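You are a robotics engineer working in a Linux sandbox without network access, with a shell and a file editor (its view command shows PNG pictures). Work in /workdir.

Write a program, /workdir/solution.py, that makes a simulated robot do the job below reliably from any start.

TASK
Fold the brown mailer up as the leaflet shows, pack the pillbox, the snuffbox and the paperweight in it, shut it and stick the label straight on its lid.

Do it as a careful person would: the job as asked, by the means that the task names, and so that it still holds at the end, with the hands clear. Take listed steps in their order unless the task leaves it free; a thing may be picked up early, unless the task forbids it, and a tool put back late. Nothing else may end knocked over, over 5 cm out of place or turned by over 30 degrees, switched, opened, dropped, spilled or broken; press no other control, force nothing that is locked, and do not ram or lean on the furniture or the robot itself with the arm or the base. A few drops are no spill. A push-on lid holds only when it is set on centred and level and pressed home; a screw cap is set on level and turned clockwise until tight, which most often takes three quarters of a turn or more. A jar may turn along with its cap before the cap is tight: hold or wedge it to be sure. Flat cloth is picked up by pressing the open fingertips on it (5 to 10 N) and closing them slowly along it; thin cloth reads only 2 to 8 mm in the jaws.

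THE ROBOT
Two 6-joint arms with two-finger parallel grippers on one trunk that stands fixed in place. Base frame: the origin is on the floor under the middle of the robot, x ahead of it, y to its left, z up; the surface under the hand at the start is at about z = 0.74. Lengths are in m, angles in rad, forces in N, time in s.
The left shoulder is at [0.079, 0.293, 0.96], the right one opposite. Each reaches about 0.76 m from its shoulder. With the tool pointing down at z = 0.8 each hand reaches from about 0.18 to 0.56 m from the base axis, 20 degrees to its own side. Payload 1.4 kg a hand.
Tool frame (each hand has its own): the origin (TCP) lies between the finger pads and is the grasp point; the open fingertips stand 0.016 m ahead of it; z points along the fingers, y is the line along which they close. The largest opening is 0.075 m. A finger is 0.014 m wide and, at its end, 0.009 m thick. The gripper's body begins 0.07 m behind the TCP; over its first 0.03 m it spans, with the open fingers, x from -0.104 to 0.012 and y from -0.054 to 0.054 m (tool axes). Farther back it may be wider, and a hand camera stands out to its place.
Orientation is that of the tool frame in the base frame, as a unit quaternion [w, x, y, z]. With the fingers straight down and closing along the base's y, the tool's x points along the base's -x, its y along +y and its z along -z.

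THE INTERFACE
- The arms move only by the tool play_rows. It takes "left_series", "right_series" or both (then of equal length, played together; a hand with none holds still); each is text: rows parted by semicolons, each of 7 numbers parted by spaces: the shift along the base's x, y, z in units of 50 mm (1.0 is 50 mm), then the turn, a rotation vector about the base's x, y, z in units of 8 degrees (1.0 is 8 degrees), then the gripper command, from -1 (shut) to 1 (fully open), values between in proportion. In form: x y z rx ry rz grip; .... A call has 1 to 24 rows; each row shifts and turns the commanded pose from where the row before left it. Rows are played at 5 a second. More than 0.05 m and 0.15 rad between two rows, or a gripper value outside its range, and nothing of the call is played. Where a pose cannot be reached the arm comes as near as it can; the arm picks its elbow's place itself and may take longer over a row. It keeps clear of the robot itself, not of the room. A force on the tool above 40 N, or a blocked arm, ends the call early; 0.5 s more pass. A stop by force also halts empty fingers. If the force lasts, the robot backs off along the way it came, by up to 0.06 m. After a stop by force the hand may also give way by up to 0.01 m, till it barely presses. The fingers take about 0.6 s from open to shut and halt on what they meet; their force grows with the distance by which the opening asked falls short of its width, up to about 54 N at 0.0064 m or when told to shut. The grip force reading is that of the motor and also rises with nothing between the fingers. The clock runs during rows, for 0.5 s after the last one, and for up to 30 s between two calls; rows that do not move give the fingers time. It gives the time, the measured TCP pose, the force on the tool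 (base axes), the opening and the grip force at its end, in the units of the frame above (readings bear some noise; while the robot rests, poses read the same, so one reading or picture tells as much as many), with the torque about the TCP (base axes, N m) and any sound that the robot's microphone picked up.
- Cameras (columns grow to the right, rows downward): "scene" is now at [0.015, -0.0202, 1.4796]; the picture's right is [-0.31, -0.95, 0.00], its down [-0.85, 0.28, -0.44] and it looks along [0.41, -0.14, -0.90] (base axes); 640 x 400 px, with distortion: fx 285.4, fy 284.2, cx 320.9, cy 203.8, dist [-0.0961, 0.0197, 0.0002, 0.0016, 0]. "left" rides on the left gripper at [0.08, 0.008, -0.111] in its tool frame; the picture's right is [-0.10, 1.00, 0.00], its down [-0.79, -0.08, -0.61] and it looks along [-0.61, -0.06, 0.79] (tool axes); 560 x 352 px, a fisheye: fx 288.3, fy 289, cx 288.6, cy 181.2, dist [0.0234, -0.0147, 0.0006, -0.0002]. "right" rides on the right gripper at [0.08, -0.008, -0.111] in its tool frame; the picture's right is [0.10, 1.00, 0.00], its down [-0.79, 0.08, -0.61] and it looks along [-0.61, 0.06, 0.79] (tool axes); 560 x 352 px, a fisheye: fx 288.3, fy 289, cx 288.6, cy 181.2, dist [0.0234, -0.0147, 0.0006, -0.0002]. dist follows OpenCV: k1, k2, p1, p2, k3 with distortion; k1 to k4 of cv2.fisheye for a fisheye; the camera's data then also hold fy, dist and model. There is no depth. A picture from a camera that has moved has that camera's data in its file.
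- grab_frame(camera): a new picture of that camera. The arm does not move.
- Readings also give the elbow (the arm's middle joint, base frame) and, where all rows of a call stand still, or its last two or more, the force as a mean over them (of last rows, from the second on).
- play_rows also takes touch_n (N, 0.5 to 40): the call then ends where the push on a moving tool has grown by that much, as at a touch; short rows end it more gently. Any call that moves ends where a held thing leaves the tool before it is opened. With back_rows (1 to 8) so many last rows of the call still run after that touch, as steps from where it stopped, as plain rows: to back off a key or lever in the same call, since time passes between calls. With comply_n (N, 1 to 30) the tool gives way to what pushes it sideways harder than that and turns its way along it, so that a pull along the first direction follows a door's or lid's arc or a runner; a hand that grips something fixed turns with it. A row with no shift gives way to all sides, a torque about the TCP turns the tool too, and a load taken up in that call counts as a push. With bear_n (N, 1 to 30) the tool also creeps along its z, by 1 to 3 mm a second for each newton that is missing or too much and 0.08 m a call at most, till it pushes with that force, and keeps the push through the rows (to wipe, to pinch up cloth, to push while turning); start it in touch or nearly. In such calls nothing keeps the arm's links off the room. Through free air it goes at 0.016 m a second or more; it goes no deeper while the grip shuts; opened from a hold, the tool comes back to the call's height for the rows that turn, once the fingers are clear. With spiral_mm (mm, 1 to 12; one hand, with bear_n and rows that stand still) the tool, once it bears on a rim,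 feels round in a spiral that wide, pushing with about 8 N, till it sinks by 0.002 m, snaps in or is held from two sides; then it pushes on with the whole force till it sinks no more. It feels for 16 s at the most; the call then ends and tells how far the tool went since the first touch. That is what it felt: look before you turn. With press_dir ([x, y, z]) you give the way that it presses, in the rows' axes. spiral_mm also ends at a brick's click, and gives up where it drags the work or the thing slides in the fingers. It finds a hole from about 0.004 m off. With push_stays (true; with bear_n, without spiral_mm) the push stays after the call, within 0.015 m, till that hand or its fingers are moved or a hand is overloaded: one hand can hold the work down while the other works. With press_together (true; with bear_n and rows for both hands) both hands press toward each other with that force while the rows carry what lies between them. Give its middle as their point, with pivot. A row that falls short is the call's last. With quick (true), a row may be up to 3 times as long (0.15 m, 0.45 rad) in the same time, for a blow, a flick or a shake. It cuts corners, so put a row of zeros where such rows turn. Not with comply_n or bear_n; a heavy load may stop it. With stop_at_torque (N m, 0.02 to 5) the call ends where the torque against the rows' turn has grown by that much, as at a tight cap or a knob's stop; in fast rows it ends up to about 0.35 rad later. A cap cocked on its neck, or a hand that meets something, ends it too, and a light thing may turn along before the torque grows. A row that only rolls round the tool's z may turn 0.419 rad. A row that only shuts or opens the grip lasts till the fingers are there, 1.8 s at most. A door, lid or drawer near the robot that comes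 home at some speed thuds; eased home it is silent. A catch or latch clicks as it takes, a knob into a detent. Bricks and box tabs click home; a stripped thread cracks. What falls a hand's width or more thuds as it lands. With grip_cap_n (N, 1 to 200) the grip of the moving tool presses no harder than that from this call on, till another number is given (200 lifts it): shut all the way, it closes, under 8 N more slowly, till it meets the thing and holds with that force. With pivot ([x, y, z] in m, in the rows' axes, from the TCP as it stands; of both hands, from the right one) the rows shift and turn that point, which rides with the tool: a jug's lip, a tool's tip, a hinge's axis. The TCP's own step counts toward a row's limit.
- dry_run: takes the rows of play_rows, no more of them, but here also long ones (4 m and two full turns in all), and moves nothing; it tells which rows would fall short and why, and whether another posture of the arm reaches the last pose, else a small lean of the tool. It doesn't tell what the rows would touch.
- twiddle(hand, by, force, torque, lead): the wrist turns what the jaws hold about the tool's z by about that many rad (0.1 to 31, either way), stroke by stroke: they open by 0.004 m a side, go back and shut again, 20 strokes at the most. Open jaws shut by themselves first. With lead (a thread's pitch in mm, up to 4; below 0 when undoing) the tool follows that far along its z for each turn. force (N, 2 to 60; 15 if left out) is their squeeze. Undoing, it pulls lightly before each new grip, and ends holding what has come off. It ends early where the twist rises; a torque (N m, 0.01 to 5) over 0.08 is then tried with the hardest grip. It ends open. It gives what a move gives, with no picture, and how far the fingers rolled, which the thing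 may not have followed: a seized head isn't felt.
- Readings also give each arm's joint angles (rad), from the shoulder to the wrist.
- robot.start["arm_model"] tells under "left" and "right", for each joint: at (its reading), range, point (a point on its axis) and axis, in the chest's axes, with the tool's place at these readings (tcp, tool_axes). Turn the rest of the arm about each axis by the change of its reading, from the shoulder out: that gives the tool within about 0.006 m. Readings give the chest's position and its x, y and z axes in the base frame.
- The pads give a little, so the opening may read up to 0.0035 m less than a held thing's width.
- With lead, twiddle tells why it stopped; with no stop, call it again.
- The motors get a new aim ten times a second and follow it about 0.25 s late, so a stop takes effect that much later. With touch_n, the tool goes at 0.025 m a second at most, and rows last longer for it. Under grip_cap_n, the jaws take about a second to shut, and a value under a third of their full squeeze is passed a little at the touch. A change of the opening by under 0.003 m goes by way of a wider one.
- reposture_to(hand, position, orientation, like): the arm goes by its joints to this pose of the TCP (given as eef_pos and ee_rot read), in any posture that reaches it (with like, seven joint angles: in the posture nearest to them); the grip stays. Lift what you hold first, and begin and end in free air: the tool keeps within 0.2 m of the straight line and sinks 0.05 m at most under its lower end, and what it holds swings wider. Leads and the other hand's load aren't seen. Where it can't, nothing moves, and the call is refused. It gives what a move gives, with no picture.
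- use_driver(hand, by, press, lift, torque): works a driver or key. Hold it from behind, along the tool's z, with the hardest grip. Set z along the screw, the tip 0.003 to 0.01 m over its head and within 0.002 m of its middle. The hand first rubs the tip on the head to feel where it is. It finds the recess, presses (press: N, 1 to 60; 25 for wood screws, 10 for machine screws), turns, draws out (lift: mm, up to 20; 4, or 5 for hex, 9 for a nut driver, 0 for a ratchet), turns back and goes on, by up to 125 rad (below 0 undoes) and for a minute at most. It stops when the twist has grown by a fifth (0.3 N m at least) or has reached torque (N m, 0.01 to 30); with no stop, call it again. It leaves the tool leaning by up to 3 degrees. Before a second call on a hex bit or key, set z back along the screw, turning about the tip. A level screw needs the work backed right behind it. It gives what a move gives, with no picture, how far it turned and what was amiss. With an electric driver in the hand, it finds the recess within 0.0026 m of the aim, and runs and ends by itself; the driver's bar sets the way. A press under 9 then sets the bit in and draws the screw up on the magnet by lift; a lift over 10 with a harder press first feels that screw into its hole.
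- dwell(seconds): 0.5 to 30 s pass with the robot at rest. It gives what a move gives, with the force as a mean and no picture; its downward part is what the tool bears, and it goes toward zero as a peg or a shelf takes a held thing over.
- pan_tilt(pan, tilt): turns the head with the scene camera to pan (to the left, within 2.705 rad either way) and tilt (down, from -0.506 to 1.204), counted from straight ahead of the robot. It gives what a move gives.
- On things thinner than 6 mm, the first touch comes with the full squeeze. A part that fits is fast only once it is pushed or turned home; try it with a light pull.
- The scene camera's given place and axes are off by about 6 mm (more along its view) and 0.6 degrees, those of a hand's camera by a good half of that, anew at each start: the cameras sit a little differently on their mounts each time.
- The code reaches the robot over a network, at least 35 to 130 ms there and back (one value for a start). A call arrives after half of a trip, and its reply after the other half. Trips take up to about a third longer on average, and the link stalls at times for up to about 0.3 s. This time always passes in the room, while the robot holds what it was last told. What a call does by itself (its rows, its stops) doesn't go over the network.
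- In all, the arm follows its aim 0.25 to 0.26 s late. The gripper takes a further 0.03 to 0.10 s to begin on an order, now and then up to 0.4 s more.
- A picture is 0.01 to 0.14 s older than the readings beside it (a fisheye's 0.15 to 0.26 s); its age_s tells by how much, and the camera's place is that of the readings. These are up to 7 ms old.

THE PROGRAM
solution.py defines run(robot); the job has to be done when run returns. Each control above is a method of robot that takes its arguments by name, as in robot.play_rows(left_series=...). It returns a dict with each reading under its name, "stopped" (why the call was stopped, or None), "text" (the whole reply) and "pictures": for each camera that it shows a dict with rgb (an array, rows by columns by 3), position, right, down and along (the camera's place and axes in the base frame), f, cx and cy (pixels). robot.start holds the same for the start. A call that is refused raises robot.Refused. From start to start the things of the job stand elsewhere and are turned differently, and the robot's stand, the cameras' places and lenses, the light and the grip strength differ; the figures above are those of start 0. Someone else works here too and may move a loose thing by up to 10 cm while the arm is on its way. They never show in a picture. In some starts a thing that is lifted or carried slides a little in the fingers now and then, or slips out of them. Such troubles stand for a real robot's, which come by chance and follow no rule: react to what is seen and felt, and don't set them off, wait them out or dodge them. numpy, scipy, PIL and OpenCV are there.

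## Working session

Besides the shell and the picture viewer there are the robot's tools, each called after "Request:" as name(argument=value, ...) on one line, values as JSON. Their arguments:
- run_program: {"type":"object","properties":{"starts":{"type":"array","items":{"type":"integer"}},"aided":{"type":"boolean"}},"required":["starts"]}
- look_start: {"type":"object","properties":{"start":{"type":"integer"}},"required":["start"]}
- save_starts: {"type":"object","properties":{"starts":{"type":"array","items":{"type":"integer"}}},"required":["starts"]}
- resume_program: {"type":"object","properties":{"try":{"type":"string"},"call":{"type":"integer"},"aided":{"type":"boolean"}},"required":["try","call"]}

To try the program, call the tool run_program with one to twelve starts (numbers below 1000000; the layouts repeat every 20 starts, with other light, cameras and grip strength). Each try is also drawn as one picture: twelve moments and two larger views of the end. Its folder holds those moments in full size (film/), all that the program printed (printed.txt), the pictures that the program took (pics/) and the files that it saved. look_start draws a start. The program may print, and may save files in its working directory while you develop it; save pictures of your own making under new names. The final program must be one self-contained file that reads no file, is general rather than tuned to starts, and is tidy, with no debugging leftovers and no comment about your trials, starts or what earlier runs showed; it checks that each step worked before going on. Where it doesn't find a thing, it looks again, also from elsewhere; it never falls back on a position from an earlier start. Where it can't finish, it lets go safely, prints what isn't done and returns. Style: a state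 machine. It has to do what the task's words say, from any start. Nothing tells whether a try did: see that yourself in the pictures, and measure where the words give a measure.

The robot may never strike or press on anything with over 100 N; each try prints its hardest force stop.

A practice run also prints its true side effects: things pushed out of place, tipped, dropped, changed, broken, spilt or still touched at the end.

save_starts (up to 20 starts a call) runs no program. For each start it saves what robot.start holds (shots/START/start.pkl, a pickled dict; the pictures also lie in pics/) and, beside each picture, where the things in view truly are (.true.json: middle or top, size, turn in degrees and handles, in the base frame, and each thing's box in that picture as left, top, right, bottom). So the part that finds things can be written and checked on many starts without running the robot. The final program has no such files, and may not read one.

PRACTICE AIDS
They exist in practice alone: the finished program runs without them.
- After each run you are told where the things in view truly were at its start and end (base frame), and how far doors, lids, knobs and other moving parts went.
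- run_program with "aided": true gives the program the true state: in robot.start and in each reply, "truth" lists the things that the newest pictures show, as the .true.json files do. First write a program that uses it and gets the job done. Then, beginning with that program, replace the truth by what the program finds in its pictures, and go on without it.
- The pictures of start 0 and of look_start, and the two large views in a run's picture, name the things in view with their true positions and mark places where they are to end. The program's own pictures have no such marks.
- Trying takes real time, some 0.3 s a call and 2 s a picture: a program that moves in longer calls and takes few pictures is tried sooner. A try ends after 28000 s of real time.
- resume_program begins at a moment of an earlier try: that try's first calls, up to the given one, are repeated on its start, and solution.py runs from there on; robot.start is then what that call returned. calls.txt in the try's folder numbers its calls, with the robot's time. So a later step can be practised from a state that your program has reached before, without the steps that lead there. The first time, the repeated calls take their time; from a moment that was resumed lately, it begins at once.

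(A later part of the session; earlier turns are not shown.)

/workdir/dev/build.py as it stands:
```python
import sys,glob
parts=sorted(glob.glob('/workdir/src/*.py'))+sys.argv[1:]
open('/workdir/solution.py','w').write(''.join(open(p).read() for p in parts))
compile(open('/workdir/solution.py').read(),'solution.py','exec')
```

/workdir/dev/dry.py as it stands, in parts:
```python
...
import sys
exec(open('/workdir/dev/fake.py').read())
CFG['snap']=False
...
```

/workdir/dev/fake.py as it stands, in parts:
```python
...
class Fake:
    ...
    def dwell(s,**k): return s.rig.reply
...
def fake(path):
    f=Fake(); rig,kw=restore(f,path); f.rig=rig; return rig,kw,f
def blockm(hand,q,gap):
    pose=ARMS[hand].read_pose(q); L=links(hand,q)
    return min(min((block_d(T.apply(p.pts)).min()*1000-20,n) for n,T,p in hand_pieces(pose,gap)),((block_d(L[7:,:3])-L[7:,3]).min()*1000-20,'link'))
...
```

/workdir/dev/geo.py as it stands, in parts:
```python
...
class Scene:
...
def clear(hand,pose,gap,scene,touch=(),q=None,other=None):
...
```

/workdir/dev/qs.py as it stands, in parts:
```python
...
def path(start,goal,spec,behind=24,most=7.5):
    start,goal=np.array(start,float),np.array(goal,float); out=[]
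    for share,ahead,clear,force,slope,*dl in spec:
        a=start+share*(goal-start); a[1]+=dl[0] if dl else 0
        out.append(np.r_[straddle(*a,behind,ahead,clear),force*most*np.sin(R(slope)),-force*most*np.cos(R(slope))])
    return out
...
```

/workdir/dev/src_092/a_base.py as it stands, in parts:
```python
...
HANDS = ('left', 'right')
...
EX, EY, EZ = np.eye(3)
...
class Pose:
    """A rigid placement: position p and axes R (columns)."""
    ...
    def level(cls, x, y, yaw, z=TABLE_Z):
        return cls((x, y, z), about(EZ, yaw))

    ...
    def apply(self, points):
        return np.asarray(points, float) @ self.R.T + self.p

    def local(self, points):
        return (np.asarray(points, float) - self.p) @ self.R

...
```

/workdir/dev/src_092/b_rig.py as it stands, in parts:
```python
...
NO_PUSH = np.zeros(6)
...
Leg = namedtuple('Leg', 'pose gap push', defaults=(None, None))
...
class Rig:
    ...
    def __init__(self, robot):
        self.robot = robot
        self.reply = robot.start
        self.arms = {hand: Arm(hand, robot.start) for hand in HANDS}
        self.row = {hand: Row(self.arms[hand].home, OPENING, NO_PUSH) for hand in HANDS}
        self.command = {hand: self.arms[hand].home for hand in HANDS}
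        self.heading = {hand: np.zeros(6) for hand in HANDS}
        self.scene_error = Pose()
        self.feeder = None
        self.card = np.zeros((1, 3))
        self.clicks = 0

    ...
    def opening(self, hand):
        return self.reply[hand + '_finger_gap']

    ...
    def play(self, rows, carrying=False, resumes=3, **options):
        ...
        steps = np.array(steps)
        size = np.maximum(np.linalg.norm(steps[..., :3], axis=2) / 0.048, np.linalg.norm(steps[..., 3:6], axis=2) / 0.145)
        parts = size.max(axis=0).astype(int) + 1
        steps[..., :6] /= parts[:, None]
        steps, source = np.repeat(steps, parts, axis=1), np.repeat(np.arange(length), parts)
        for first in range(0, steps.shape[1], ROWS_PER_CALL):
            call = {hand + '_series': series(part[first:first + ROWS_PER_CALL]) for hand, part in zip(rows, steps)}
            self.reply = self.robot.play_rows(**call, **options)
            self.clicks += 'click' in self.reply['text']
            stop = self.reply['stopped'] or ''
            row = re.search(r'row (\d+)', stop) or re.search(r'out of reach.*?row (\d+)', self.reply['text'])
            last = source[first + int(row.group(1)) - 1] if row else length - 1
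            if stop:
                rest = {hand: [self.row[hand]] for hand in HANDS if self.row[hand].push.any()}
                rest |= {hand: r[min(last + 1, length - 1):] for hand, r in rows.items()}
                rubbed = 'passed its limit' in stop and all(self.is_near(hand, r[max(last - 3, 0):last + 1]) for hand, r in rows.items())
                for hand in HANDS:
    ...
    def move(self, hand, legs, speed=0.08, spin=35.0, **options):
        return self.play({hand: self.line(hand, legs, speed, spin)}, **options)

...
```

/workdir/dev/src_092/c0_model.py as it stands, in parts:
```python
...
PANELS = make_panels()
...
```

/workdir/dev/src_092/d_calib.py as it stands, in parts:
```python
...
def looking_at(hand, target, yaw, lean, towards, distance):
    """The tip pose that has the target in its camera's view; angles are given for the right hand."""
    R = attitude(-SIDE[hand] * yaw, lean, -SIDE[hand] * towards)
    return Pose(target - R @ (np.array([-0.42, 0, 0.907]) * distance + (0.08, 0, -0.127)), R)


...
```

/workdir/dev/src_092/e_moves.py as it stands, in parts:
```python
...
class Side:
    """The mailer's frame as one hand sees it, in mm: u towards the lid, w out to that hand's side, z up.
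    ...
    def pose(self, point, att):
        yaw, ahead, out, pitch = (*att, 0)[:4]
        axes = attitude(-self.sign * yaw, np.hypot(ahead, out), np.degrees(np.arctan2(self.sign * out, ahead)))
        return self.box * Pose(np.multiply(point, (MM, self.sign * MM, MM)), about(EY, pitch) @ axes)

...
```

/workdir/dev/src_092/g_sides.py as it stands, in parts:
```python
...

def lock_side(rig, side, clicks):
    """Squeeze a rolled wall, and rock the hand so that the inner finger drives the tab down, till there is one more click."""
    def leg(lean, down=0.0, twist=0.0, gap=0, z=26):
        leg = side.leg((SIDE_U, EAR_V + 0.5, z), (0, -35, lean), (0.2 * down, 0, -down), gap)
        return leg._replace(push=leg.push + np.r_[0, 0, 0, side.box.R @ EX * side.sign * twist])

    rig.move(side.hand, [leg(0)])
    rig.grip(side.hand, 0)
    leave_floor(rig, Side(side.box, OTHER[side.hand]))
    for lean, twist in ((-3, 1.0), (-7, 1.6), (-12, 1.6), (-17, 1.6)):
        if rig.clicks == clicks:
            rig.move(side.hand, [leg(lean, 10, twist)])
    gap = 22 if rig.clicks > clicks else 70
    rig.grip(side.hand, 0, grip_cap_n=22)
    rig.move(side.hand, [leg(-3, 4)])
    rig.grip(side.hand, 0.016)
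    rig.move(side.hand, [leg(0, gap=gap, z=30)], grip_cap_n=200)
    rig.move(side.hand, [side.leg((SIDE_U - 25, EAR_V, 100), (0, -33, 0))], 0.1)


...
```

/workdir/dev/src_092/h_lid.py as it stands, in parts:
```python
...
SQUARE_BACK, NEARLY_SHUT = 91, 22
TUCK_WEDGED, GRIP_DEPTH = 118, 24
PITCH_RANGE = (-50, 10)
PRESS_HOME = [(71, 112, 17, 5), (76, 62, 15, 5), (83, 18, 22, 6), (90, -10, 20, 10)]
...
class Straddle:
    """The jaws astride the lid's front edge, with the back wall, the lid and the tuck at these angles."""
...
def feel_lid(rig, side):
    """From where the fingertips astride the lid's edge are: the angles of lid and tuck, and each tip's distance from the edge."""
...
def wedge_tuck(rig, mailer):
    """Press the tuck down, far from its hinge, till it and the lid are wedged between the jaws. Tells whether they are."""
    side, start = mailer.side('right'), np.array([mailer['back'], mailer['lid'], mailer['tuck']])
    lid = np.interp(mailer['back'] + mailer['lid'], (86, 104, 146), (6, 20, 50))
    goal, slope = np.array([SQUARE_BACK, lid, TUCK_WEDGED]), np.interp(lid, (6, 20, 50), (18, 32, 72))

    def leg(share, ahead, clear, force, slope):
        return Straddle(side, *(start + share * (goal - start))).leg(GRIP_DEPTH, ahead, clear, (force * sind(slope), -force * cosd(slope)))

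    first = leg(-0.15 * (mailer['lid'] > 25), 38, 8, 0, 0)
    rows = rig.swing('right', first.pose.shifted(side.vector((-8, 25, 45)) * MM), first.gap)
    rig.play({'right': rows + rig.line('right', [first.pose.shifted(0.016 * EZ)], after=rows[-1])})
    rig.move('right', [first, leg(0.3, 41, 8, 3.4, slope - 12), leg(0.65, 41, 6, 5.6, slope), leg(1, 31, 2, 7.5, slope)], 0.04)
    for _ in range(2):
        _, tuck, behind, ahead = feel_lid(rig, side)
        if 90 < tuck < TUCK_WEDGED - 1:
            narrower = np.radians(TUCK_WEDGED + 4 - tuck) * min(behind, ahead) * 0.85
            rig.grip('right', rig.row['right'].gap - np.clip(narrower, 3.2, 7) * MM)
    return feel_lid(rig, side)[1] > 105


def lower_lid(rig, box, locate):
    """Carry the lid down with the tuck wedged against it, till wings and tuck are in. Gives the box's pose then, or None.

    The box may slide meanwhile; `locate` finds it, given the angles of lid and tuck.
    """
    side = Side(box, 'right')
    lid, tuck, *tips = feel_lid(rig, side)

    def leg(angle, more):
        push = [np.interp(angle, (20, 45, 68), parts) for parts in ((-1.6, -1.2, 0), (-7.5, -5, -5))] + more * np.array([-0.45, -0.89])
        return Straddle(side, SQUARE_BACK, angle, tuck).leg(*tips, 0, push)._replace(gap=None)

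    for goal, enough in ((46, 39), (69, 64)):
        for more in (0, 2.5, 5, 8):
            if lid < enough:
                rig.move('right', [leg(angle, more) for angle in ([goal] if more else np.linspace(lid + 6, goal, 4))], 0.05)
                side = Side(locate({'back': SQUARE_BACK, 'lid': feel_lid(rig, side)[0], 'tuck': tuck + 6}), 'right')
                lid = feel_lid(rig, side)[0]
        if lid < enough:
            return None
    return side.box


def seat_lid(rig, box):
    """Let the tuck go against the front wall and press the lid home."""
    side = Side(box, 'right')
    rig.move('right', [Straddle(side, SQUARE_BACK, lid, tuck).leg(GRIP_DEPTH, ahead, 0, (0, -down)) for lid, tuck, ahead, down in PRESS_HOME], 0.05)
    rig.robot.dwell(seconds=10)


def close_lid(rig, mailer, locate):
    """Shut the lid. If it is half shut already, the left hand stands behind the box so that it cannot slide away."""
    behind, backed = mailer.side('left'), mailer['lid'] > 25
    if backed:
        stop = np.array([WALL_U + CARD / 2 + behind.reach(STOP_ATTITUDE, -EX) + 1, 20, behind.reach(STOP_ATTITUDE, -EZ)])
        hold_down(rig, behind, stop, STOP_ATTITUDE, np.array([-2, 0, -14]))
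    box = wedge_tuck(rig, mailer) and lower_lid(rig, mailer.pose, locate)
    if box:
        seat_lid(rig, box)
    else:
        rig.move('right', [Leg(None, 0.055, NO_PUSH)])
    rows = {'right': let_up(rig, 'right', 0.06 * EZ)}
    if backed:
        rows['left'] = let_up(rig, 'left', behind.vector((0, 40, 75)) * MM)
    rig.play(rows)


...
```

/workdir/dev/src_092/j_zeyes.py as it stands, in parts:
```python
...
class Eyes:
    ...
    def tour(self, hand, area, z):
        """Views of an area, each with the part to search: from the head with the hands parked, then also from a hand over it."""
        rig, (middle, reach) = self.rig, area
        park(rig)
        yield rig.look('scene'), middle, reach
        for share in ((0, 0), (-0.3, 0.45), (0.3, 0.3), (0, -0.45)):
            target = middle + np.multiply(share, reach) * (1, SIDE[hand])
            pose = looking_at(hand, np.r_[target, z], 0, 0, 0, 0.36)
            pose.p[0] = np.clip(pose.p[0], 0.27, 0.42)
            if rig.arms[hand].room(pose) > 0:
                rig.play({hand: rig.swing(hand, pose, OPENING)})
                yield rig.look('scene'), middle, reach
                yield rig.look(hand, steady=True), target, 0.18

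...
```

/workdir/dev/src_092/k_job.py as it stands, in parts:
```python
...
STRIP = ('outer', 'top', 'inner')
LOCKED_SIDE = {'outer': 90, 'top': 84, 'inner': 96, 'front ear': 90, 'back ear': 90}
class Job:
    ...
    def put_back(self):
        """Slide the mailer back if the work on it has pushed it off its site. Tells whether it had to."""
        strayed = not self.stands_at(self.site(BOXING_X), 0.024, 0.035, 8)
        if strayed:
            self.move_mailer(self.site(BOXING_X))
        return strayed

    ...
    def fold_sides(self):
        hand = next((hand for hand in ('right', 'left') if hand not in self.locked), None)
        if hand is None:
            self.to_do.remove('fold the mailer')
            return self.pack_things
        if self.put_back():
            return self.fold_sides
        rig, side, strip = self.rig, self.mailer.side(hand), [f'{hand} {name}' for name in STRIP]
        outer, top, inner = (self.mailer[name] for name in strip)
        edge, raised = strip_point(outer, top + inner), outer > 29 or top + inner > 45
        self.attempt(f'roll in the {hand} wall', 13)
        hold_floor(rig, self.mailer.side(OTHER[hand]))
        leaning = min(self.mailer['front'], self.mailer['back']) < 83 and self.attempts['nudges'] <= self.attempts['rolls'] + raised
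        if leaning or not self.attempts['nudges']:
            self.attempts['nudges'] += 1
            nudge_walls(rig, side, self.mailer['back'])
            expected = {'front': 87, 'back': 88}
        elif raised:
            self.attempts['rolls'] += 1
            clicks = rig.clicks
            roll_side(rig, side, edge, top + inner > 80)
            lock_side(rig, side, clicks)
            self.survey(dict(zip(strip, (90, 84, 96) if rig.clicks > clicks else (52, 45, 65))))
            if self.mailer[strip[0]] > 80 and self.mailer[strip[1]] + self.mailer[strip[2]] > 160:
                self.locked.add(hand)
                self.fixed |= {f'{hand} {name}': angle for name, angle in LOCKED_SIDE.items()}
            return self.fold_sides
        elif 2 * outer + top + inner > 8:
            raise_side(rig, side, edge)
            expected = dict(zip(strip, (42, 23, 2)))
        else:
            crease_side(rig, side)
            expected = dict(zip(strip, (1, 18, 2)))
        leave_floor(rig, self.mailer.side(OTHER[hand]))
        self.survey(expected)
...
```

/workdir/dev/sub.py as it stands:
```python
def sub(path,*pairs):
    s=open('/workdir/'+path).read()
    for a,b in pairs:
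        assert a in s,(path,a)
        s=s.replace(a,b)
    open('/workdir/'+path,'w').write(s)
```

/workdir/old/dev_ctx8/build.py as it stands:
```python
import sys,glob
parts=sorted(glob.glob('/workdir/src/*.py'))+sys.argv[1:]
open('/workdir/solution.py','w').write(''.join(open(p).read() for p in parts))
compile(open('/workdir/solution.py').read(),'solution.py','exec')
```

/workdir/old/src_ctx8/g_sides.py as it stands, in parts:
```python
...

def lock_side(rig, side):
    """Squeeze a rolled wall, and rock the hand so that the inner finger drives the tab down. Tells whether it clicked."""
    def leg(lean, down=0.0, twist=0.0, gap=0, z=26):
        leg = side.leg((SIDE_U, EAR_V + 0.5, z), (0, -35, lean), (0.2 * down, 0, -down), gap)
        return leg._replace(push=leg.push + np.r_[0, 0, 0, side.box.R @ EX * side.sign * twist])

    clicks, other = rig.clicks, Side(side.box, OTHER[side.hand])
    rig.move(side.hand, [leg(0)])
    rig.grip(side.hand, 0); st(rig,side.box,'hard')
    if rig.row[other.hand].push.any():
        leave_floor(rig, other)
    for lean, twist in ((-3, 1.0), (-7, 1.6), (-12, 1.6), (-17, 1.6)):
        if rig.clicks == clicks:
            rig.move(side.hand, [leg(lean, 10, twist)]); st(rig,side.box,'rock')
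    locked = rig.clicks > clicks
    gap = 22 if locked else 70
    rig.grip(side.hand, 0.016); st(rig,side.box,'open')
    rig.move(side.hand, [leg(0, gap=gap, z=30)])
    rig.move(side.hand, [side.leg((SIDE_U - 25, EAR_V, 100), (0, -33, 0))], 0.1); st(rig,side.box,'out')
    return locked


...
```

```bash
cd /workdir && cat > /tmp/e.py <<'E'
import sys; sys.path.insert(0,'/workdir/dev')
from sub import sub
sub('src/j_zeyes.py',
("""            pose = looking_at(hand, np.r_[target, z], 0, 0, 0, 0.36)
            pose.p[0] = np.clip(pose.p[0], 0.27, 0.42)
""","""            pose = looking_at(hand, np.r_[target, z], 0, 12, 180, 0.34)
"""))
sub('src/b_rig.py',("self.clicks = 0","self.clicked = False"),("self.clicks += 'click'","self.clicked |= 'click'"))
sub('src/g_sides.py',("def lock_side(rig, side, clicks):","def lock_side(rig, side):"),("till there is one more click","till it clicks"),
("if rig.clicks == clicks:","if not rig.clicked:"),("22 if rig.clicks > clicks else 70","22 if rig.clicked else 70"))
sub('src/k_job.py',
("""        if self.put_back():
            return self.fold_sides
        rig, side, strip = self.rig, self.mailer.side(hand), [f'{hand} {name}' for name in STRIP]
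        outer, top, inner = (self.mailer[name] for name in strip)
""","""        rig, side, strip = self.rig, self.mailer.side(hand), [f'{hand} {name}' for name in STRIP]
        outer, top, inner = (self.mailer[name] for name in strip)
        rig.clicked &= bool(outer > 65)
        if rig.clicked and outer > 80 and top + inner > 160:
            rig.clicked = False
            self.locked.add(hand)
            self.fixed |= {f'{hand} {name}': angle for name, angle in LOCKED_SIDE.items()}
            return self.fold_sides
        if self.put_back():
            return self.fold_sides
"""),
("""        leaning = min(self.mailer['front'], self.mailer['back']) < 83 and self.attempts['nudges'] <= self.attempts['rolls'] + raised
        if leaning or not self.attempts['nudges']:
""","""        nudges, rolls = self.attempts['nudges'], self.attempts['rolls']
        leaning = min(self.mailer['front'], self.mailer['back']) < (87 if rolls > len(self.locked) else 83)
        if not nudges or leaning and nudges <= rolls + raised:
"""),
("""            clicks = rig.clicks
""",""),("lock_side(rig, side, clicks)","lock_side(rig, side)"),
("""if rig.clicks > clicks else (52, 45, 65))))
            if self.mailer[strip[0]] > 80 and self.mailer[strip[1]] + self.mailer[strip[2]] > 160:
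                self.locked.add(hand)
                self.fixed |= {f'{hand} {name}': angle for name, angle in LOCKED_SIDE.items()}
""","""if rig.clicked else (52, 45, 65))))
"""))
sub('src/h_lid.py',("TUCK_WEDGED, GRIP_DEPTH = 118, 24","TUCK_WEDGED, GRIP_DEPTH = 113, 24"),
("first = leg(-0.15 * (mailer['lid'] > 25), 38, 8, 0, 0)","first = leg(-0.15 * (mailer['lid'] > 25), 38, 7, 0, 0)"),
("leg(0.3, 41, 8, 3.4, slope - 12), leg(0.65, 41, 6, 5.6, slope)","leg(0.3, 40, 6, 3.4, slope - 12), leg(0.65, 39, 4, 5.6, slope)"),
("""    for _ in range(2):
        _, tuck, behind, ahead = feel_lid(rig, side)
""","""    if rig.opening('right') > rig.row['right'].gap + 0.006:
        return False
    for _ in range(2):
        _, tuck, behind, ahead = feel_lid(rig, side)
"""),
("in ((46, 39), (69, 64)):","in ((22, 14), (46, 39), (69, 64)):"),
("np.linspace(lid + 6, goal, 4))]","np.linspace(lid + 5, goal, 3))]"),
('''    """Let the tuck go against the front wall and press the lid home."""
    side = Side(box, 'right')
    rig.move('right', [Straddle(side, SQUARE_BACK, lid, tuck).leg(GRIP_DEPTH, ahead, 0, (0, -down)) for lid, tuck, ahead, down in PRESS_HOME], 0.05)
    rig.robot.dwell(seconds=10)
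''','''    """Let the tuck go against the front wall, press the lid home and squeeze the front wall upright."""
    def leg(lid, tuck, ahead, down):
        return Straddle(Side(box, 'right'), SQUARE_BACK, lid, tuck).leg(GRIP_DEPTH, ahead, 0, (0, -down))

    rig.move('right', [leg(*key) for key in PRESS_HOME], 0.05)
    before, squeeze = leg(90, 35, 24, 10), leg(90, 104, 14, 10)
    rig.move('right', [before, squeeze], 0.012, 15)
    rig.robot.dwell(seconds=10)
    rig.move('right', [before], 0.012, 15)
'''),
("Leg(None, 0.055, NO_PUSH)","Leg(None, 0.062, NO_PUSH)"))
E
python3 /tmp/e.py; grep -n "clicks" src/*.py dev/harness.py dev/fake.py dev/dry.py; cat dev/dry.py; cat dev/x1.py
```

```text
src/g_sides.py:110:    """Squeeze a rolled wall, and rock the hand so that the inner finger drives the tab down, till it clicks."""
# whole job offline on a layout: python3 dev/dry.py N [middle] ; prints tight margins
import sys
exec(open('/workdir/dev/fake.py').read())
CFG['snap']=False
def dry(n,middle=None,verbose=True,state='find_label',stop=None,every=3,prep=None):
    T=things(n); f=Fake(); f.start=start(n); job=Job(f); rig=f.rig=job.rig; JOB[0]=job; rig.look=lambda *a,**k:None
    m=T['brown mailer']; W=dict(m=Mailer(Pose.level(*m['centre'][:2],m['yaw']+90)),spots={k:Pose.level(*T[k]['centre'][:2],T[k]['yaw']) for k in THINGS},
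        label=Pose.level(*T['label']['centre'][:2],T['label']['yaw']+90,LABEL_Z),held=None)
    job.mailer=W['m']; job.label=W['label']; G=globals(); saved={k:G[k] for k in('slide_box','drag_blank','drag_box','carry','pick')}
    for k in('slide_box','drag_blank','drag_box'):
        def w(rig,box,goal,*a,k=k): saved[k](rig,box,goal,*a); W['m']=Mailer(goal,W['m'].angles)
        G[k]=w
    def pick_(rig,spot,grasp):
        W['held']=min(W['spots'],key=lambda k:np.linalg.norm(W['spots'][k].p-spot)); W['g']=grasp; G['holds']=lambda *a:True
        if verbose: print('  pick',W['held'],spot*1000,grasp)
        return saved['pick'](rig,spot,grasp)
    def carry_(rig,grasp,way):
        r=saved['carry'](rig,grasp,way); p=(way[-1]*Pose((0,0,-0.006))).p; s=W['spots'][W['held']]
        W['spots'][W['held']]=Pose.level(*p[:2],s.yaw+np.degrees(np.arctan2(-way[-1].R[0,1],way[-1].R[1,1]))-W['g'].yaw); return r
    G['pick'],G['carry']=pick_,carry_
    class E(Eyes):
        def survey(s,mailer,expected,fixed): W['m']=W['m'].folded(expected); s.watch(mailer.pose); return W['m']
        def label_on_lid(s,box): return Pose()
        def glance(s,m,*a): return m.pose
    class V: pass
    G['find_thing']=lambda v,n,*a:(W['spots'][n],1); G['find_label']=lambda *a:(W['label'],1); G['fit_label']=lambda v,l:(l,1)
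    sw=rig.swing
    def swing(h,goal,gap=None,after=None):
        r=sw(h,goal,gap,after); d=rig.turn_joints(h,goal,0,after or rig.row[h])
        if len(r)!=len(d) and verbose: print('    detour',W['state'],sys._getframe(1).f_code.co_name,h,len(d),len(r))
        return r
    rig.swing=swing
    job.eyes=E(rig); orig=rig.play; out=[]; seen=set(); low={h:[] for h in HANDS}; feeder=W['label']*Pose((0.0453,0,-0.0375))
    def play(rows,*a,**k):
        N=max(len(r) for r in rows.values()); R={h:(rows[h]+[rows[h][-1]]*N)[:N] if h in rows else [rig.row[h]]*N for h in HANDS}; M={}
        fr=sys._getframe(1)
        while fr.f_code.co_name in('move','grip','stroke','play'): fr=fr.f_back
        name=fr.f_code.co_name; tag='%s/%s:%d'%(W['state'],name,fr.f_lineno-fr.f_code.co_firstlineno)
        def note(k,v,w=''):
            if k not in M or v<M[k][0]: M[k]=(v,w)
        sc=Scene(W['m'].pose,W['m'].angles)
        for i in sorted(set(list(range(0,N,every))+[N-1])):
            C={}
            for h in HANDS:
                r=R[h][i]; tip,P,A=rig.arms[h].chain(r.joints); d=np.c_[np.cross(A,tip.p-P),A]@r.push/JOINT_STIFFNESS; C[h]=r.joints+d/max(1,np.abs(d).max()/MOST_LEAD)
            for h in rows:
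                r=R[h][i]; lim=rig.arms[h].limits; mm=np.minimum(C[h]-lim[:,0],lim[:,1]-C[h]); note(h[0]+'.lim',np.degrees(mm.min())*2+12*(mm.argmin()==5),'j%d'%(mm.argmin()+1)); note(h[0]+'.block',*blockm(h,C[h],r.gap))
                pose=rig.arms[h].true_pose(r.joints); pcs=hand_pieces(pose,r.gap); P=np.vstack([T_.apply(p.pts) for _,T_,p in pcs]); L=links(h,r.joints)
                low[h].append((tag,P[P[:,2]<0.83],W['m'].pose))
                note(h[0]+'.table',min(T_.apply(p.v)[:,2].min() for n_,T_,p in pcs if n_ not in('tip','finger'))*1000-740)
                if name!='take_label': note(h[0]+'.feeder',min((np.abs(feeder.local(P))-(.06,.059,.0375)).max(axis=1).min(),((np.abs(feeder.local(L[:,:3]))-(.06,.059,.0375)).max(axis=1)-L[:,3]).min())*1000)
                for k_,s in W['spots'].items():
                    if name not in('pick','carry') or k_!=W['held']:
                        if W['state'] not in('turn_box','place_box') and not inside(s.p,W['m'].pose): note(h[0]+'.'+k_,np.maximum(np.linalg.norm((P-s.p)[:,:2],axis=1)-.022,P[:,2]-.763).min()*1000)
                if name in SWINGS or (name,fr.f_lineno-fr.f_code.co_firstlineno) in SWINGS: note(h[0]+'.card',*clear(h,pose,r.gap,sc,(),r.joints)[0]['card'])
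            l,r=R['left'][i],R['right'][i]
            if np.linalg.norm(rig.arms['left'].read_pose(l.joints).p-rig.arms['right'].read_pose(r.joints).p)<0.33:
                for nm,a_,b_ in (('cmd',C['left'],C['right']),('real',l.joints,r.joints)):
                    c=clear('left',ARMS['left'].read_pose(a_),l.gap,EMPTY,(),a_,('right',ARMS['right'].read_pose(b_),r.gap,b_))[0]['other']; note(nm,c[0]+15,c[1])
        t={k:v for k,v in M.items() if v[0]<(7 if 'card' in k else 12) and not (k[1:]=='.card' and (name in('block_box','unblock_box') or v[0]>=0 and (W['state']=='fold_sides' or name=='carry')))}
        if tag in seen: t={}
        seen.add(tag) if t and name not in('pick','carry','look_closely') else 0
        if t: out.append((tag,t)); verbose and print('%-38s'%tag,fmt(t))
        return orig(rows,*a,**k)
    rig.play=play; W['state']='park'; park(rig)
    if prep: prep(job,W)
    try:
        while state and state!=stop:
            W['state']=state; nxt=getattr(job,state)(); state=nxt and nxt.__name__
            if middle is not None: job.middle=middle
    except Failure as e: print('FAILURE',state,e)
    G.update(saved); print('layout',n,'middle %.3f'%job.middle,job.hold,job.to_do)
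    return out,low,job
SWINGS={'watch','widen_slot','park','hold_down','find_things','look_closely','look_at_label','find_label','leave_floor','block_box','unblock_box','carry','pack','stick_label'}
if __name__=='__main__' and len(sys.argv)>1 and sys.argv[0].endswith('dry.py'):
    out,low,job=dry(int(sys.argv[1]),float(sys.argv[2]) if len(sys.argv)>2 else None)
    pickle.dump(low,open('/tmp/low%s.pkl'%sys.argv[1],'wb'))

def after(job):
    rig=job.rig
    if 'label' in rig.robot.truth:
        t=rig.robot.truth['label']; b=true_mailer(rig.robot.truth,rig.robot.now).pose
        log('LABEL AT',(b.local(t['centre'])/MM).round(),round(wrap(t['yaw']+90-b.yaw)),t['tilt'],job.hold)
def probe(job):
    rig=job.rig; label=job.label; arm=rig.arms['right']
    if label.p[0]>0.34: return
    job.eyes.look_at_label(label)
    for roll in (-90,90):
        for pitch in (55,45,35,25,15):
            out=[]
            for slant in (-45,-30,-15,0,15,30,45):
                legs=scoop(label,Hold(roll,slant,pitch)); room=min(arm.room(l.pose) for l in legs[1:3])
                try: ok=room>-0.02 and rig.in_reach('right',approach_label(rig,legs))
                except Failure: ok=False
                out.append('%4d%s'%(room*1000,'*' if ok else ' '))
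            log('HOLDS',roll,pitch,*out)
CFG.update(after=after)
```

```bash
cd /workdir && cat > /tmp/s1.py <<'E'
exec(open('/workdir/dev/fake.py').read())
L={f'{h} {n}':a for h in HANDS for n,a in LOCKED_SIDE.items()}|{'front':89,'left wing':89,'right wing':89,'back':91,'lid':90,'tuck':88}
for b in ((0.39,0,0),(0.36,0.0,-5),(0.35,0,-8),(0.40,0.05,3),(0.425,0,8)):
    box=Pose.level(*b); side=Side(box,'right'); sc=Scene(box,dict.fromkeys(PANELS,0.)|L); print(b)
    for key in ((90,-10,20),(90,35,24),(90,104,14)):
        leg=Straddle(side,91,key[0],key[1]).leg(24,key[2],0,(0,-10)); c,q=clear('right',leg.pose,leg.gap,sc,('lid','front','tuck'))[:2]
        tips=[side.local(leg.pose.apply(w*leg.gap/2*EY)).round() for w in (-1,1)]
        print('  ',key,*tips,'gap %d'%(leg.gap*1000),{k:(round(v[0]),v[1]) for k,v in c.items()},blockm('right',q,leg.gap))
E
python3 /tmp/s1.py
```

```text
(0.39, 0, 0)
   (90, -10, 20) [-25.   5.  56.] [-69.   5.  59.] gap 43 {'reach': (53, 'j5'), 'card': (13, 'finger/lid'), 'table': (71, 'cam'), 'block': (130, 'body')} (np.float64(122.33376478826861), 'body')
   (90, 35, 24) [-25.   5.  56.] [-70.   5.  41.] gap 46 {'reach': (37, 'j3'), 'card': (13, 'finger/lid'), 'table': (56, 'cam'), 'block': (80, 'body')} (np.float64(71.78383199148702), 'body')
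   (90, 104, 14) [-25.   5.  56.] [-47.   5.  40.] gap 26 {'reach': (28, 'j3'), 'card': (6, 'finger/front'), 'table': (47, 'cam'), 'block': (57, 'body')} (np.float64(48.6007075173152), 'body')
(0.36, 0.0, -5)
   (90, -10, 20) [-25.   5.  56.] [-69.   5.  59.] gap 43 {'reach': (47, 'j3'), 'card': (13, 'finger/lid'), 'table': (71, 'cam'), 'block': (94, 'body')} (np.float64(86.10179237618631), 'body')
   (90, 35, 24) [-25.   5.  56.] [-70.   5.  41.] gap 46 {'reach': (32, 'j3'), 'card': (13, 'finger/lid'), 'table': (56, 'cam'), 'block': (53, 'body')} (np.float64(45.28180020836258), 'body')
   (90, 104, 14) [-25.   5.  56.] [-47.   5.  40.] gap 26 {'reach': (25, 'j3'), 'card': (6, 'finger/front'), 'table': (47, 'cam'), 'block': (31, 'body')} (np.float64(22.7686803686641), 'body')
(0.35, 0, -8)
   (90, -10, 20) [-25.   5.  56.] [-69.   5.  59.] gap 43 {'reach': (44, 'j3'), 'card': (13, 'finger/lid'), 'table': (71, 'cam'), 'block': (80, 'body')} (np.float64(71.91090008177699), 'body')
   (90, 35, 24) [-25.   5.  56.] [-70.   5.  41.] gap 46 {'reach': (30, 'j3'), 'card': (13, 'finger/lid'), 'table': (56, 'cam'), 'block': (45, 'body')} (np.float64(37.19528013863173), 'body')
   (90, 104, 14) [-25.   5.  56.] [-47.   5.  40.] gap 26 {'reach': (24, 'j3'), 'card': (6, 'finger/front'), 'table': (47, 'cam'), 'block': (23, 'body')} (np.float64(14.677567091575433), 'body')
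(0.4, 0.05, 3)
   (90, -10, 20) [-25.   5.  56.] [-69.   5.  59.] gap 43 {'reach': (54, 'j5'), 'card': (13, 'finger/lid'), 'table': (71, 'cam'), 'block': (143, 'link')} (np.float64(134.8571710707098), 'link')
   (90, 35, 24) [-25.   5.  56.] [-70.   5.  41.] gap 46 {'reach': (48, 'j3'), 'card': (13, 'finger/lid'), 'table': (56, 'cam'), 'block': (90, 'body')} (np.float64(82.26525396431066), 'body')
   (90, 104, 14) [-25.   5.  56.] [-47.   5.  40.] gap 26 {'reach': (39, 'j3'), 'card': (6, 'finger/front'), 'table': (47, 'cam'), 'block': (67, 'body')} (np.float64(59.1143786525646), 'body')
(0.425, 0, 8)
   (90, -10, 20) [-25.   5.  56.] [-69.   5.  59.] gap 43 {'reach': (49, 'j5'), 'card': (13, 'finger/lid'), 'table': (71, 'cam'), 'block': (167, 'link')} (np.float64(159.2496680598649), 'link')
   (90, 35, 24) [-25.   5.  56.] [-70.   5.  41.] gap 46 {'reach': (47, 'j3'), 'card': (13, 'finger/lid'), 'table': (56, 'cam'), 'block': (115, 'link')} (np.float64(106.99072180389962), 'link')
   (90, 104, 14) [-25.   5.  56.] [-47.   5.  40.] gap 26 {'reach': (35, 'j3'), 'card': (6, 'finger/front'), 'table': (47, 'cam'), 'block': (80, 'link')} (np.float64(71.7540886617987), 'link')
```

```bash
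cd /workdir && python3 dev/build.py dev/harness.py dev/x1.py && timeout 500 python3 dev/dry.py 11 2>&1 | tail -25 | cut -c1-170
```

```text
park/fly:3                             r.lim 10(j4)
  pick snuffbox [396. 172. 740.] Grasp(yaw=5.0, lean=30, width=0.034)
  pick pillbox [321. 127. 740.] Grasp(yaw=-15, lean=15, width=0.04)
  pick paperweight [553.  97. 740.] Grasp(yaw=-15, lean=30, width=0.038)
centre_blank/drag_blank:17             l.block 9(cam)
    detour fold_ears press_over right 11 13
    detour fold_ears press_over left 11 13
    detour fold_sides fly right 6 8
    detour fold_sides fly left 6 8
  pick pillbox [395. 325. 740.] Grasp(yaw=-15, lean=35, width=0.04)
  pick paperweight [545. 325. 740.] Grasp(yaw=-15, lean=35, width=0.038)
  pick snuffbox [470. 325. 740.] Grasp(yaw=-15.0, lean=29, width=0.034)
fold_wings/fold_wing:14                l.lim 6(j4) real 11(cam)
    detour fold_tuck fly right 14 16
    detour shut_lid fly right 12 13
stick_label/hold_down:6                l.card -3(tip/lid)
layout 11 middle 0.000 Hold(roll=-90, slant=0, pitch=55) []
```

Request:
run_program(starts=[120,121,122,123,125,128,129,131,132,133,134,137], aided=true)

```text
start 120: the program ran to its end; ended at 1007 s after 499 calls; force stops 2, the hardest at 40 N; side effects: none; picture: runs/093_start120/film.png
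truly, at the start (base frame, m): brown mailer middle [0.33, -0.073, 0.741], turned -83.0 degrees; pillbox middle [0.241, 0.11, 0.751], turned -53.0 degrees; brown mailer inside top [0.333, -0.073, 0.743], turned -83.0 degrees; snuffbox middle [0.573, 0.23, 0.751], turned 42.0 degrees; paperweight middle [0.346, 0.192, 0.751], turned 153.0 degrees; label middle [0.425, -0.435, 0.815], turned -109.0 degrees; brown mailer left wall top middle [0.311, 0.083, 0.741], turned to -0.0 degrees (shut 90.0, open 0.0); brown mailer left inner wall middle [0.308, 0.113, 0.742], turned to 0.0 degrees (shut 90.0, open 0.0); brown mailer left outer wall middle [0.315, 0.052, 0.741], turned to -0.0 degrees (shut 90.0, open 0.0); brown mailer left front ear middle [0.239, 0.035, 0.742], turned to 0.0 degrees (shut 90.0, open 0.0); brown mailer left back ear middle [0.393, 0.052, 0.741], turned to 0.0 degrees (shut 90.0, open 0.0); brown mailer right front ear middle [0.266, -0.199, 0.741], turned to -0.0 degrees (shut 90.0, open 0.0); brown mailer right outer wall middle [0.344, -0.198, 0.741], turned to -0.0 degrees (shut 90.0, open 0.0); brown mailer front wall middle [0.251, -0.082, 0.742], turned to 0.0 degrees (shut 90.0, open 0.0); brown mailer right wall top middle [0.348, -0.229, 0.741], turned to -0.0 degrees (shut 90.0, open 0.0); brown mailer right back ear middle [0.42, -0.181, 0.741], turned to 0.0 degrees (shut 90.0, open 0.0)
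truly, at the end (base frame, m): brown mailer middle [0.419, 0.009, 0.741], turned -93.0 degrees; pillbox middle [0.548, 0.329, 0.751], turned -153.0 degrees; brown mailer inside top [0.423, 0.008, 0.743], turned -93.0 degrees; snuffbox middle [0.464, 0.325, 0.751], turned 75.0 degrees; paperweight middle [0.385, 0.325, 0.751], turned 168.0 degrees; label middle [0.425, -0.435, 0.815], turned -109.0 degrees; brown mailer left inner wall middle [0.428, 0.164, 0.808], turned to 1.4 degrees (shut 90.0, open 0.0); brown mailer left lid wing middle [0.479, 0.112, 0.847], turned to 0.2 degrees (shut 90.0, open 0.0); brown mailer right lid wing middle [0.466, -0.101, 0.847], turned to 1.1 degrees (shut 90.0, open 0.0); brown mailer left wall top middle [0.427, 0.149, 0.782], turned to 16.4 degrees (shut 90.0, open 0.0); brown mailer right wall top middle [0.414, -0.086, 0.797], turned to 84.6 degrees (shut 90.0, open 0.0); brown mailer tuck flap middle [0.474, 0.005, 0.92], turned to -0.2 degrees (shut 90.0, open 0.0); brown mailer left front ear middle [0.394, 0.106, 0.769], turned to 87.7 degrees (shut 90.0, open 0.0); brown mailer left outer wall middle [0.426, 0.127, 0.76], turned to 42.4 degrees (shut 90.0, open 0.0); brown mailer right outer wall middle [0.413, -0.09, 0.769], turned to 89.5 degrees (shut 90.0, open 0.0); brown mailer right inner wall middle [0.414, -0.083, 0.77], turned to 94.6 degrees (shut 90.0, open 0.0)
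truly, parts that move: brown mailer left wall top turns from 90 (shut) to 0 (open) degrees: -0 at the start, -0.6 to 31.4 on the way, 16.4 at the end; brown mailer left inner wall turns from 90 (shut) to 0 (open) degrees: 0 at the start, -1.3 to 14.6 on the way, 1.4 at the end; brown mailer left outer wall turns from 90 (shut) to 0 (open) degrees: -0 at the start, -0.1 to 82 on the way, 42.4 at the end; brown mailer left front ear turns from 90 (shut) to 0 (open) degrees: 0 at the start, -25.4 to 150.4 on the way, 87.7 at the end; brown mailer left back ear turns from 90 (shut) to 0 (open) degrees: 0 at the start, -49 to 147.6 on the way, 86.1 at the end; brown mailer right front ear turns from 90 (shut) to 0 (open) degrees: -0 at the start, -25.4 to 145.1 on the way, 89.4 at the end; brown mailer right outer wall turns from 90 (shut) to 0 (open) degrees: -0 at the start, -0 to 90.7 on the way, 89.5 at the end; brown mailer front wall turns from 90 (shut) to 0 (open) degrees: 0 at the start, 0 to 147.3 on the way, 86.7 at the end
FAILURE fold_sides could not roll in the left wall
end t=1007 cpu=96 F=87 B=88 LFe=88 LBe=86 Lo=42 Lt=16 Li=1 RFe=89 RBe=89 Rw=1 Ro=90 Rt=85 Ri=95 | (419.1 8.7 -3.3)

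start 121: the program ran to its end; ended at 989 s after 492 calls; force stops 0; side effects: none; picture: runs/093_start121/film.png
truly, at the start (base frame, m): brown mailer middle [0.332, 0.015, 0.741], turned -101.0 degrees; pillbox middle [0.419, 0.37, 0.751], turned -180.0 degrees; brown mailer inside top [0.336, 0.014, 0.743], turned -101.0 degrees; snuffbox middle [0.407, 0.28, 0.751], turned 41.0 degrees; paperweight middle [0.547, 0.294, 0.751], turned 164.0 degrees; label middle [0.478, -0.236, 0.815], turned -115.0 degrees; brown mailer right front ear middle [0.234, -0.086, 0.741], turned to -0.0 degrees (shut 90.0, open 0.0); brown mailer front wall middle [0.254, 0.03, 0.741], turned to 0.0 degrees (shut 90.0, open 0.0); brown mailer right outer wall middle [0.308, -0.109, 0.741], turned to -0.0 degrees (shut 90.0, open 0.0); brown mailer right wall top middle [0.303, -0.139, 0.741], turned to -0.0 degrees (shut 90.0, open 0.0); brown mailer right inner wall middle [0.297, -0.169, 0.741], turned to 0.0 degrees (shut 90.0, open 0.0); brown mailer right back ear middle [0.386, -0.115, 0.741], turned to 0.0 degrees (shut 90.0, open 0.0); brown mailer back wall middle [0.41, 0.0, 0.741], turned to -0.0 degrees (shut 90.0, open 0.0); brown mailer left front ear middle [0.277, 0.145, 0.741], turned to -0.0 degrees (shut 90.0, open 0.0); brown mailer left outer wall middle [0.355, 0.139, 0.741], turned to -0.0 degrees (shut 90.0, open 0.0); brown mailer left inner wall middle [0.366, 0.199, 0.741], turned to -0.0 degrees (shut 90.0, open 0.0)
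truly, at the end (base frame, m): label middle [0.436, -0.028, 0.796], turned -59.0 degrees; label feeder middle [0.519, -0.256, 0.777], turned -115.0 degrees; brown mailer left wall top middle [0.366, 0.076, 0.797], turned to 81.1 degrees (shut 90.0, open 0.0); brown mailer left outer wall middle [0.365, 0.079, 0.769], turned to 89.6 degrees (shut 90.0, open 0.0); brown mailer left inner wall middle [0.368, 0.073, 0.771], turned to 98.1 degrees (shut 90.0, open 0.0); brown mailer left lid wing middle [0.371, 0.07, 0.774], turned to 88.9 degrees (shut 90.0, open 0.0); brown mailer right wall top middle [0.463, -0.088, 0.797], turned to 82.2 degrees (shut 90.0, open 0.0); brown mailer right outer wall middle [0.465, -0.091, 0.769], turned to 89.5 degrees (shut 90.0, open 0.0); brown mailer right inner wall middle [0.461, -0.085, 0.771], turned to 97.0 degrees (shut 90.0, open 0.0); brown mailer right lid wing middle [0.46, -0.081, 0.774], turned to 88.9 degrees (shut 90.0, open 0.0); brown mailer front wall middle [0.37, -0.032, 0.769], turned to 89.0 degrees (shut 90.0, open 0.0)
truly, parts that move: brown mailer right front ear turns from 90 (shut) to 0 (open) degrees: -0 at the start, -21.8 to 141.8 on the way, 89.4 at the end; brown mailer front wall turns from 90 (shut) to 0 (open) degrees: 0 at the start, 0 to 146.1 on the way, 89 at the end; brown mailer right outer wall turns from 90 (shut) to 0 (open) degrees: -0 at the start, -0.1 to 90.5 on the way, 89.5 at the end; brown mailer right wall top turns from 90 (shut) to 0 (open) degrees: -0 at the start, -0.5 to 93.1 on the way, 82.2 at the end; brown mailer right inner wall turns from 90 (shut) to 0 (open) degrees: 0 at the start, 0 to 111.6 on the way, 97 at the end; brown mailer right back ear turns from 90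 (shut) to 0 (open) degrees: 0 at the start, -41.1 to 151.9 on the way, 89.4 at the end; brown mailer back wall turns from 90 (shut) to 0 (open) degrees: -0 at the start, -0 to 150.2 on the way, 91.4 at the end; brown mailer left front ear turns from 90 (shut) to 0 (open) degrees: -0 at the start, -21.8 to 159.5 on the way, 89.4 at the end
end t=988 cpu=88 F=89 B=91 lid=91 tuck=88 Lw=89 Rw=89 | (414.7 -5.9 30.5)

start 122: the program ran to its end; ended at 1045 s after 550 calls; force stops 0; side effects: none; picture: runs/093_start122/film.png
truly, at the start (base frame, m): brown mailer middle [0.262, -0.159, 0.741], turned -86.0 degrees; pillbox middle [0.466, 0.242, 0.751], turned 96.0 degrees; brown mailer inside top [0.266, -0.158, 0.743], turned -86.0 degrees; snuffbox middle [0.224, 0.207, 0.751], turned 72.0 degrees; paperweight middle [0.438, 0.104, 0.751], turned -84.0 degrees; label middle [0.438, -0.447, 0.815], turned -83.0 degrees; brown mailer left inner wall middle [0.25, 0.028, 0.741], turned to -0.0 degrees (shut 90.0, open 0.0); brown mailer left wall top middle [0.252, -0.002, 0.741], turned to -0.0 degrees (shut 90.0, open 0.0); brown mailer left back ear middle [0.332, -0.037, 0.741], turned to 0.0 degrees (shut 90.0, open 0.0); brown mailer left outer wall middle [0.254, -0.033, 0.741], turned to -0.0 degrees (shut 90.0, open 0.0); brown mailer left lid wing middle [0.412, -0.042, 0.741], turned to 0.0 degrees (shut 90.0, open 0.0); brown mailer back wall middle [0.341, -0.154, 0.741], turned to -0.0 degrees (shut 90.0, open 0.0); brown mailer left front ear middle [0.177, -0.047, 0.741], turned to -0.0 degrees (shut 90.0, open 0.0); brown mailer front wall middle [0.184, -0.164, 0.741], turned to 0.0 degrees (shut 90.0, open 0.0); brown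 mailer lid middle [0.419, -0.149, 0.741], turned to -0.0 degrees (shut 90.0, open 0.0); brown mailer right back ear middle [0.347, -0.271, 0.741], turned to 0.0 degrees (shut 90.0, open 0.0)
truly, at the end (base frame, m): brown mailer middle [0.312, -0.11, 0.741], turned -122.0 degrees; pillbox middle [0.274, -0.164, 0.754], turned 71.0 degrees; brown mailer inside top [0.315, -0.112, 0.743], turned -122.0 degrees; snuffbox middle [0.303, -0.106, 0.754], turned 52.0 degrees; paperweight middle [0.353, -0.07, 0.754], turned -87.0 degrees; label middle [0.438, -0.447, 0.815], turned -83.0 degrees; brown mailer right lid wing middle [0.273, -0.19, 0.832], turned to 86.1 degrees (shut 90.0, open 0.0); brown mailer tuck flap middle [0.294, -0.099, 0.882], turned to 68.1 degrees (shut 90.0, open 0.0); brown mailer left lid wing middle [0.366, -0.04, 0.832], turned to 86.6 degrees (shut 90.0, open 0.0); brown mailer right wall top middle [0.262, -0.191, 0.797], turned to 85.0 degrees (shut 90.0, open 0.0); brown mailer lid middle [0.335, -0.124, 0.841], turned to 26.6 degrees (shut 90.0, open 0.0); brown mailer left wall top middle [0.362, -0.029, 0.797], turned to 82.8 degrees (shut 90.0, open 0.0); brown mailer right outer wall middle [0.26, -0.194, 0.769], turned to 89.5 degrees (shut 90.0, open 0.0); brown mailer right inner wall middle [0.264, -0.188, 0.77], turned to 94.2 degrees (shut 90.0, open 0.0); brown mailer left outer wall middle [0.364, -0.027, 0.769], turned to 89.5 degrees (shut 90.0, open 0.0); brown mailer left inner wall middle [0.36, -0.033, 0.771], turned to 96.3 degrees (shut 90.0, open 0.0)
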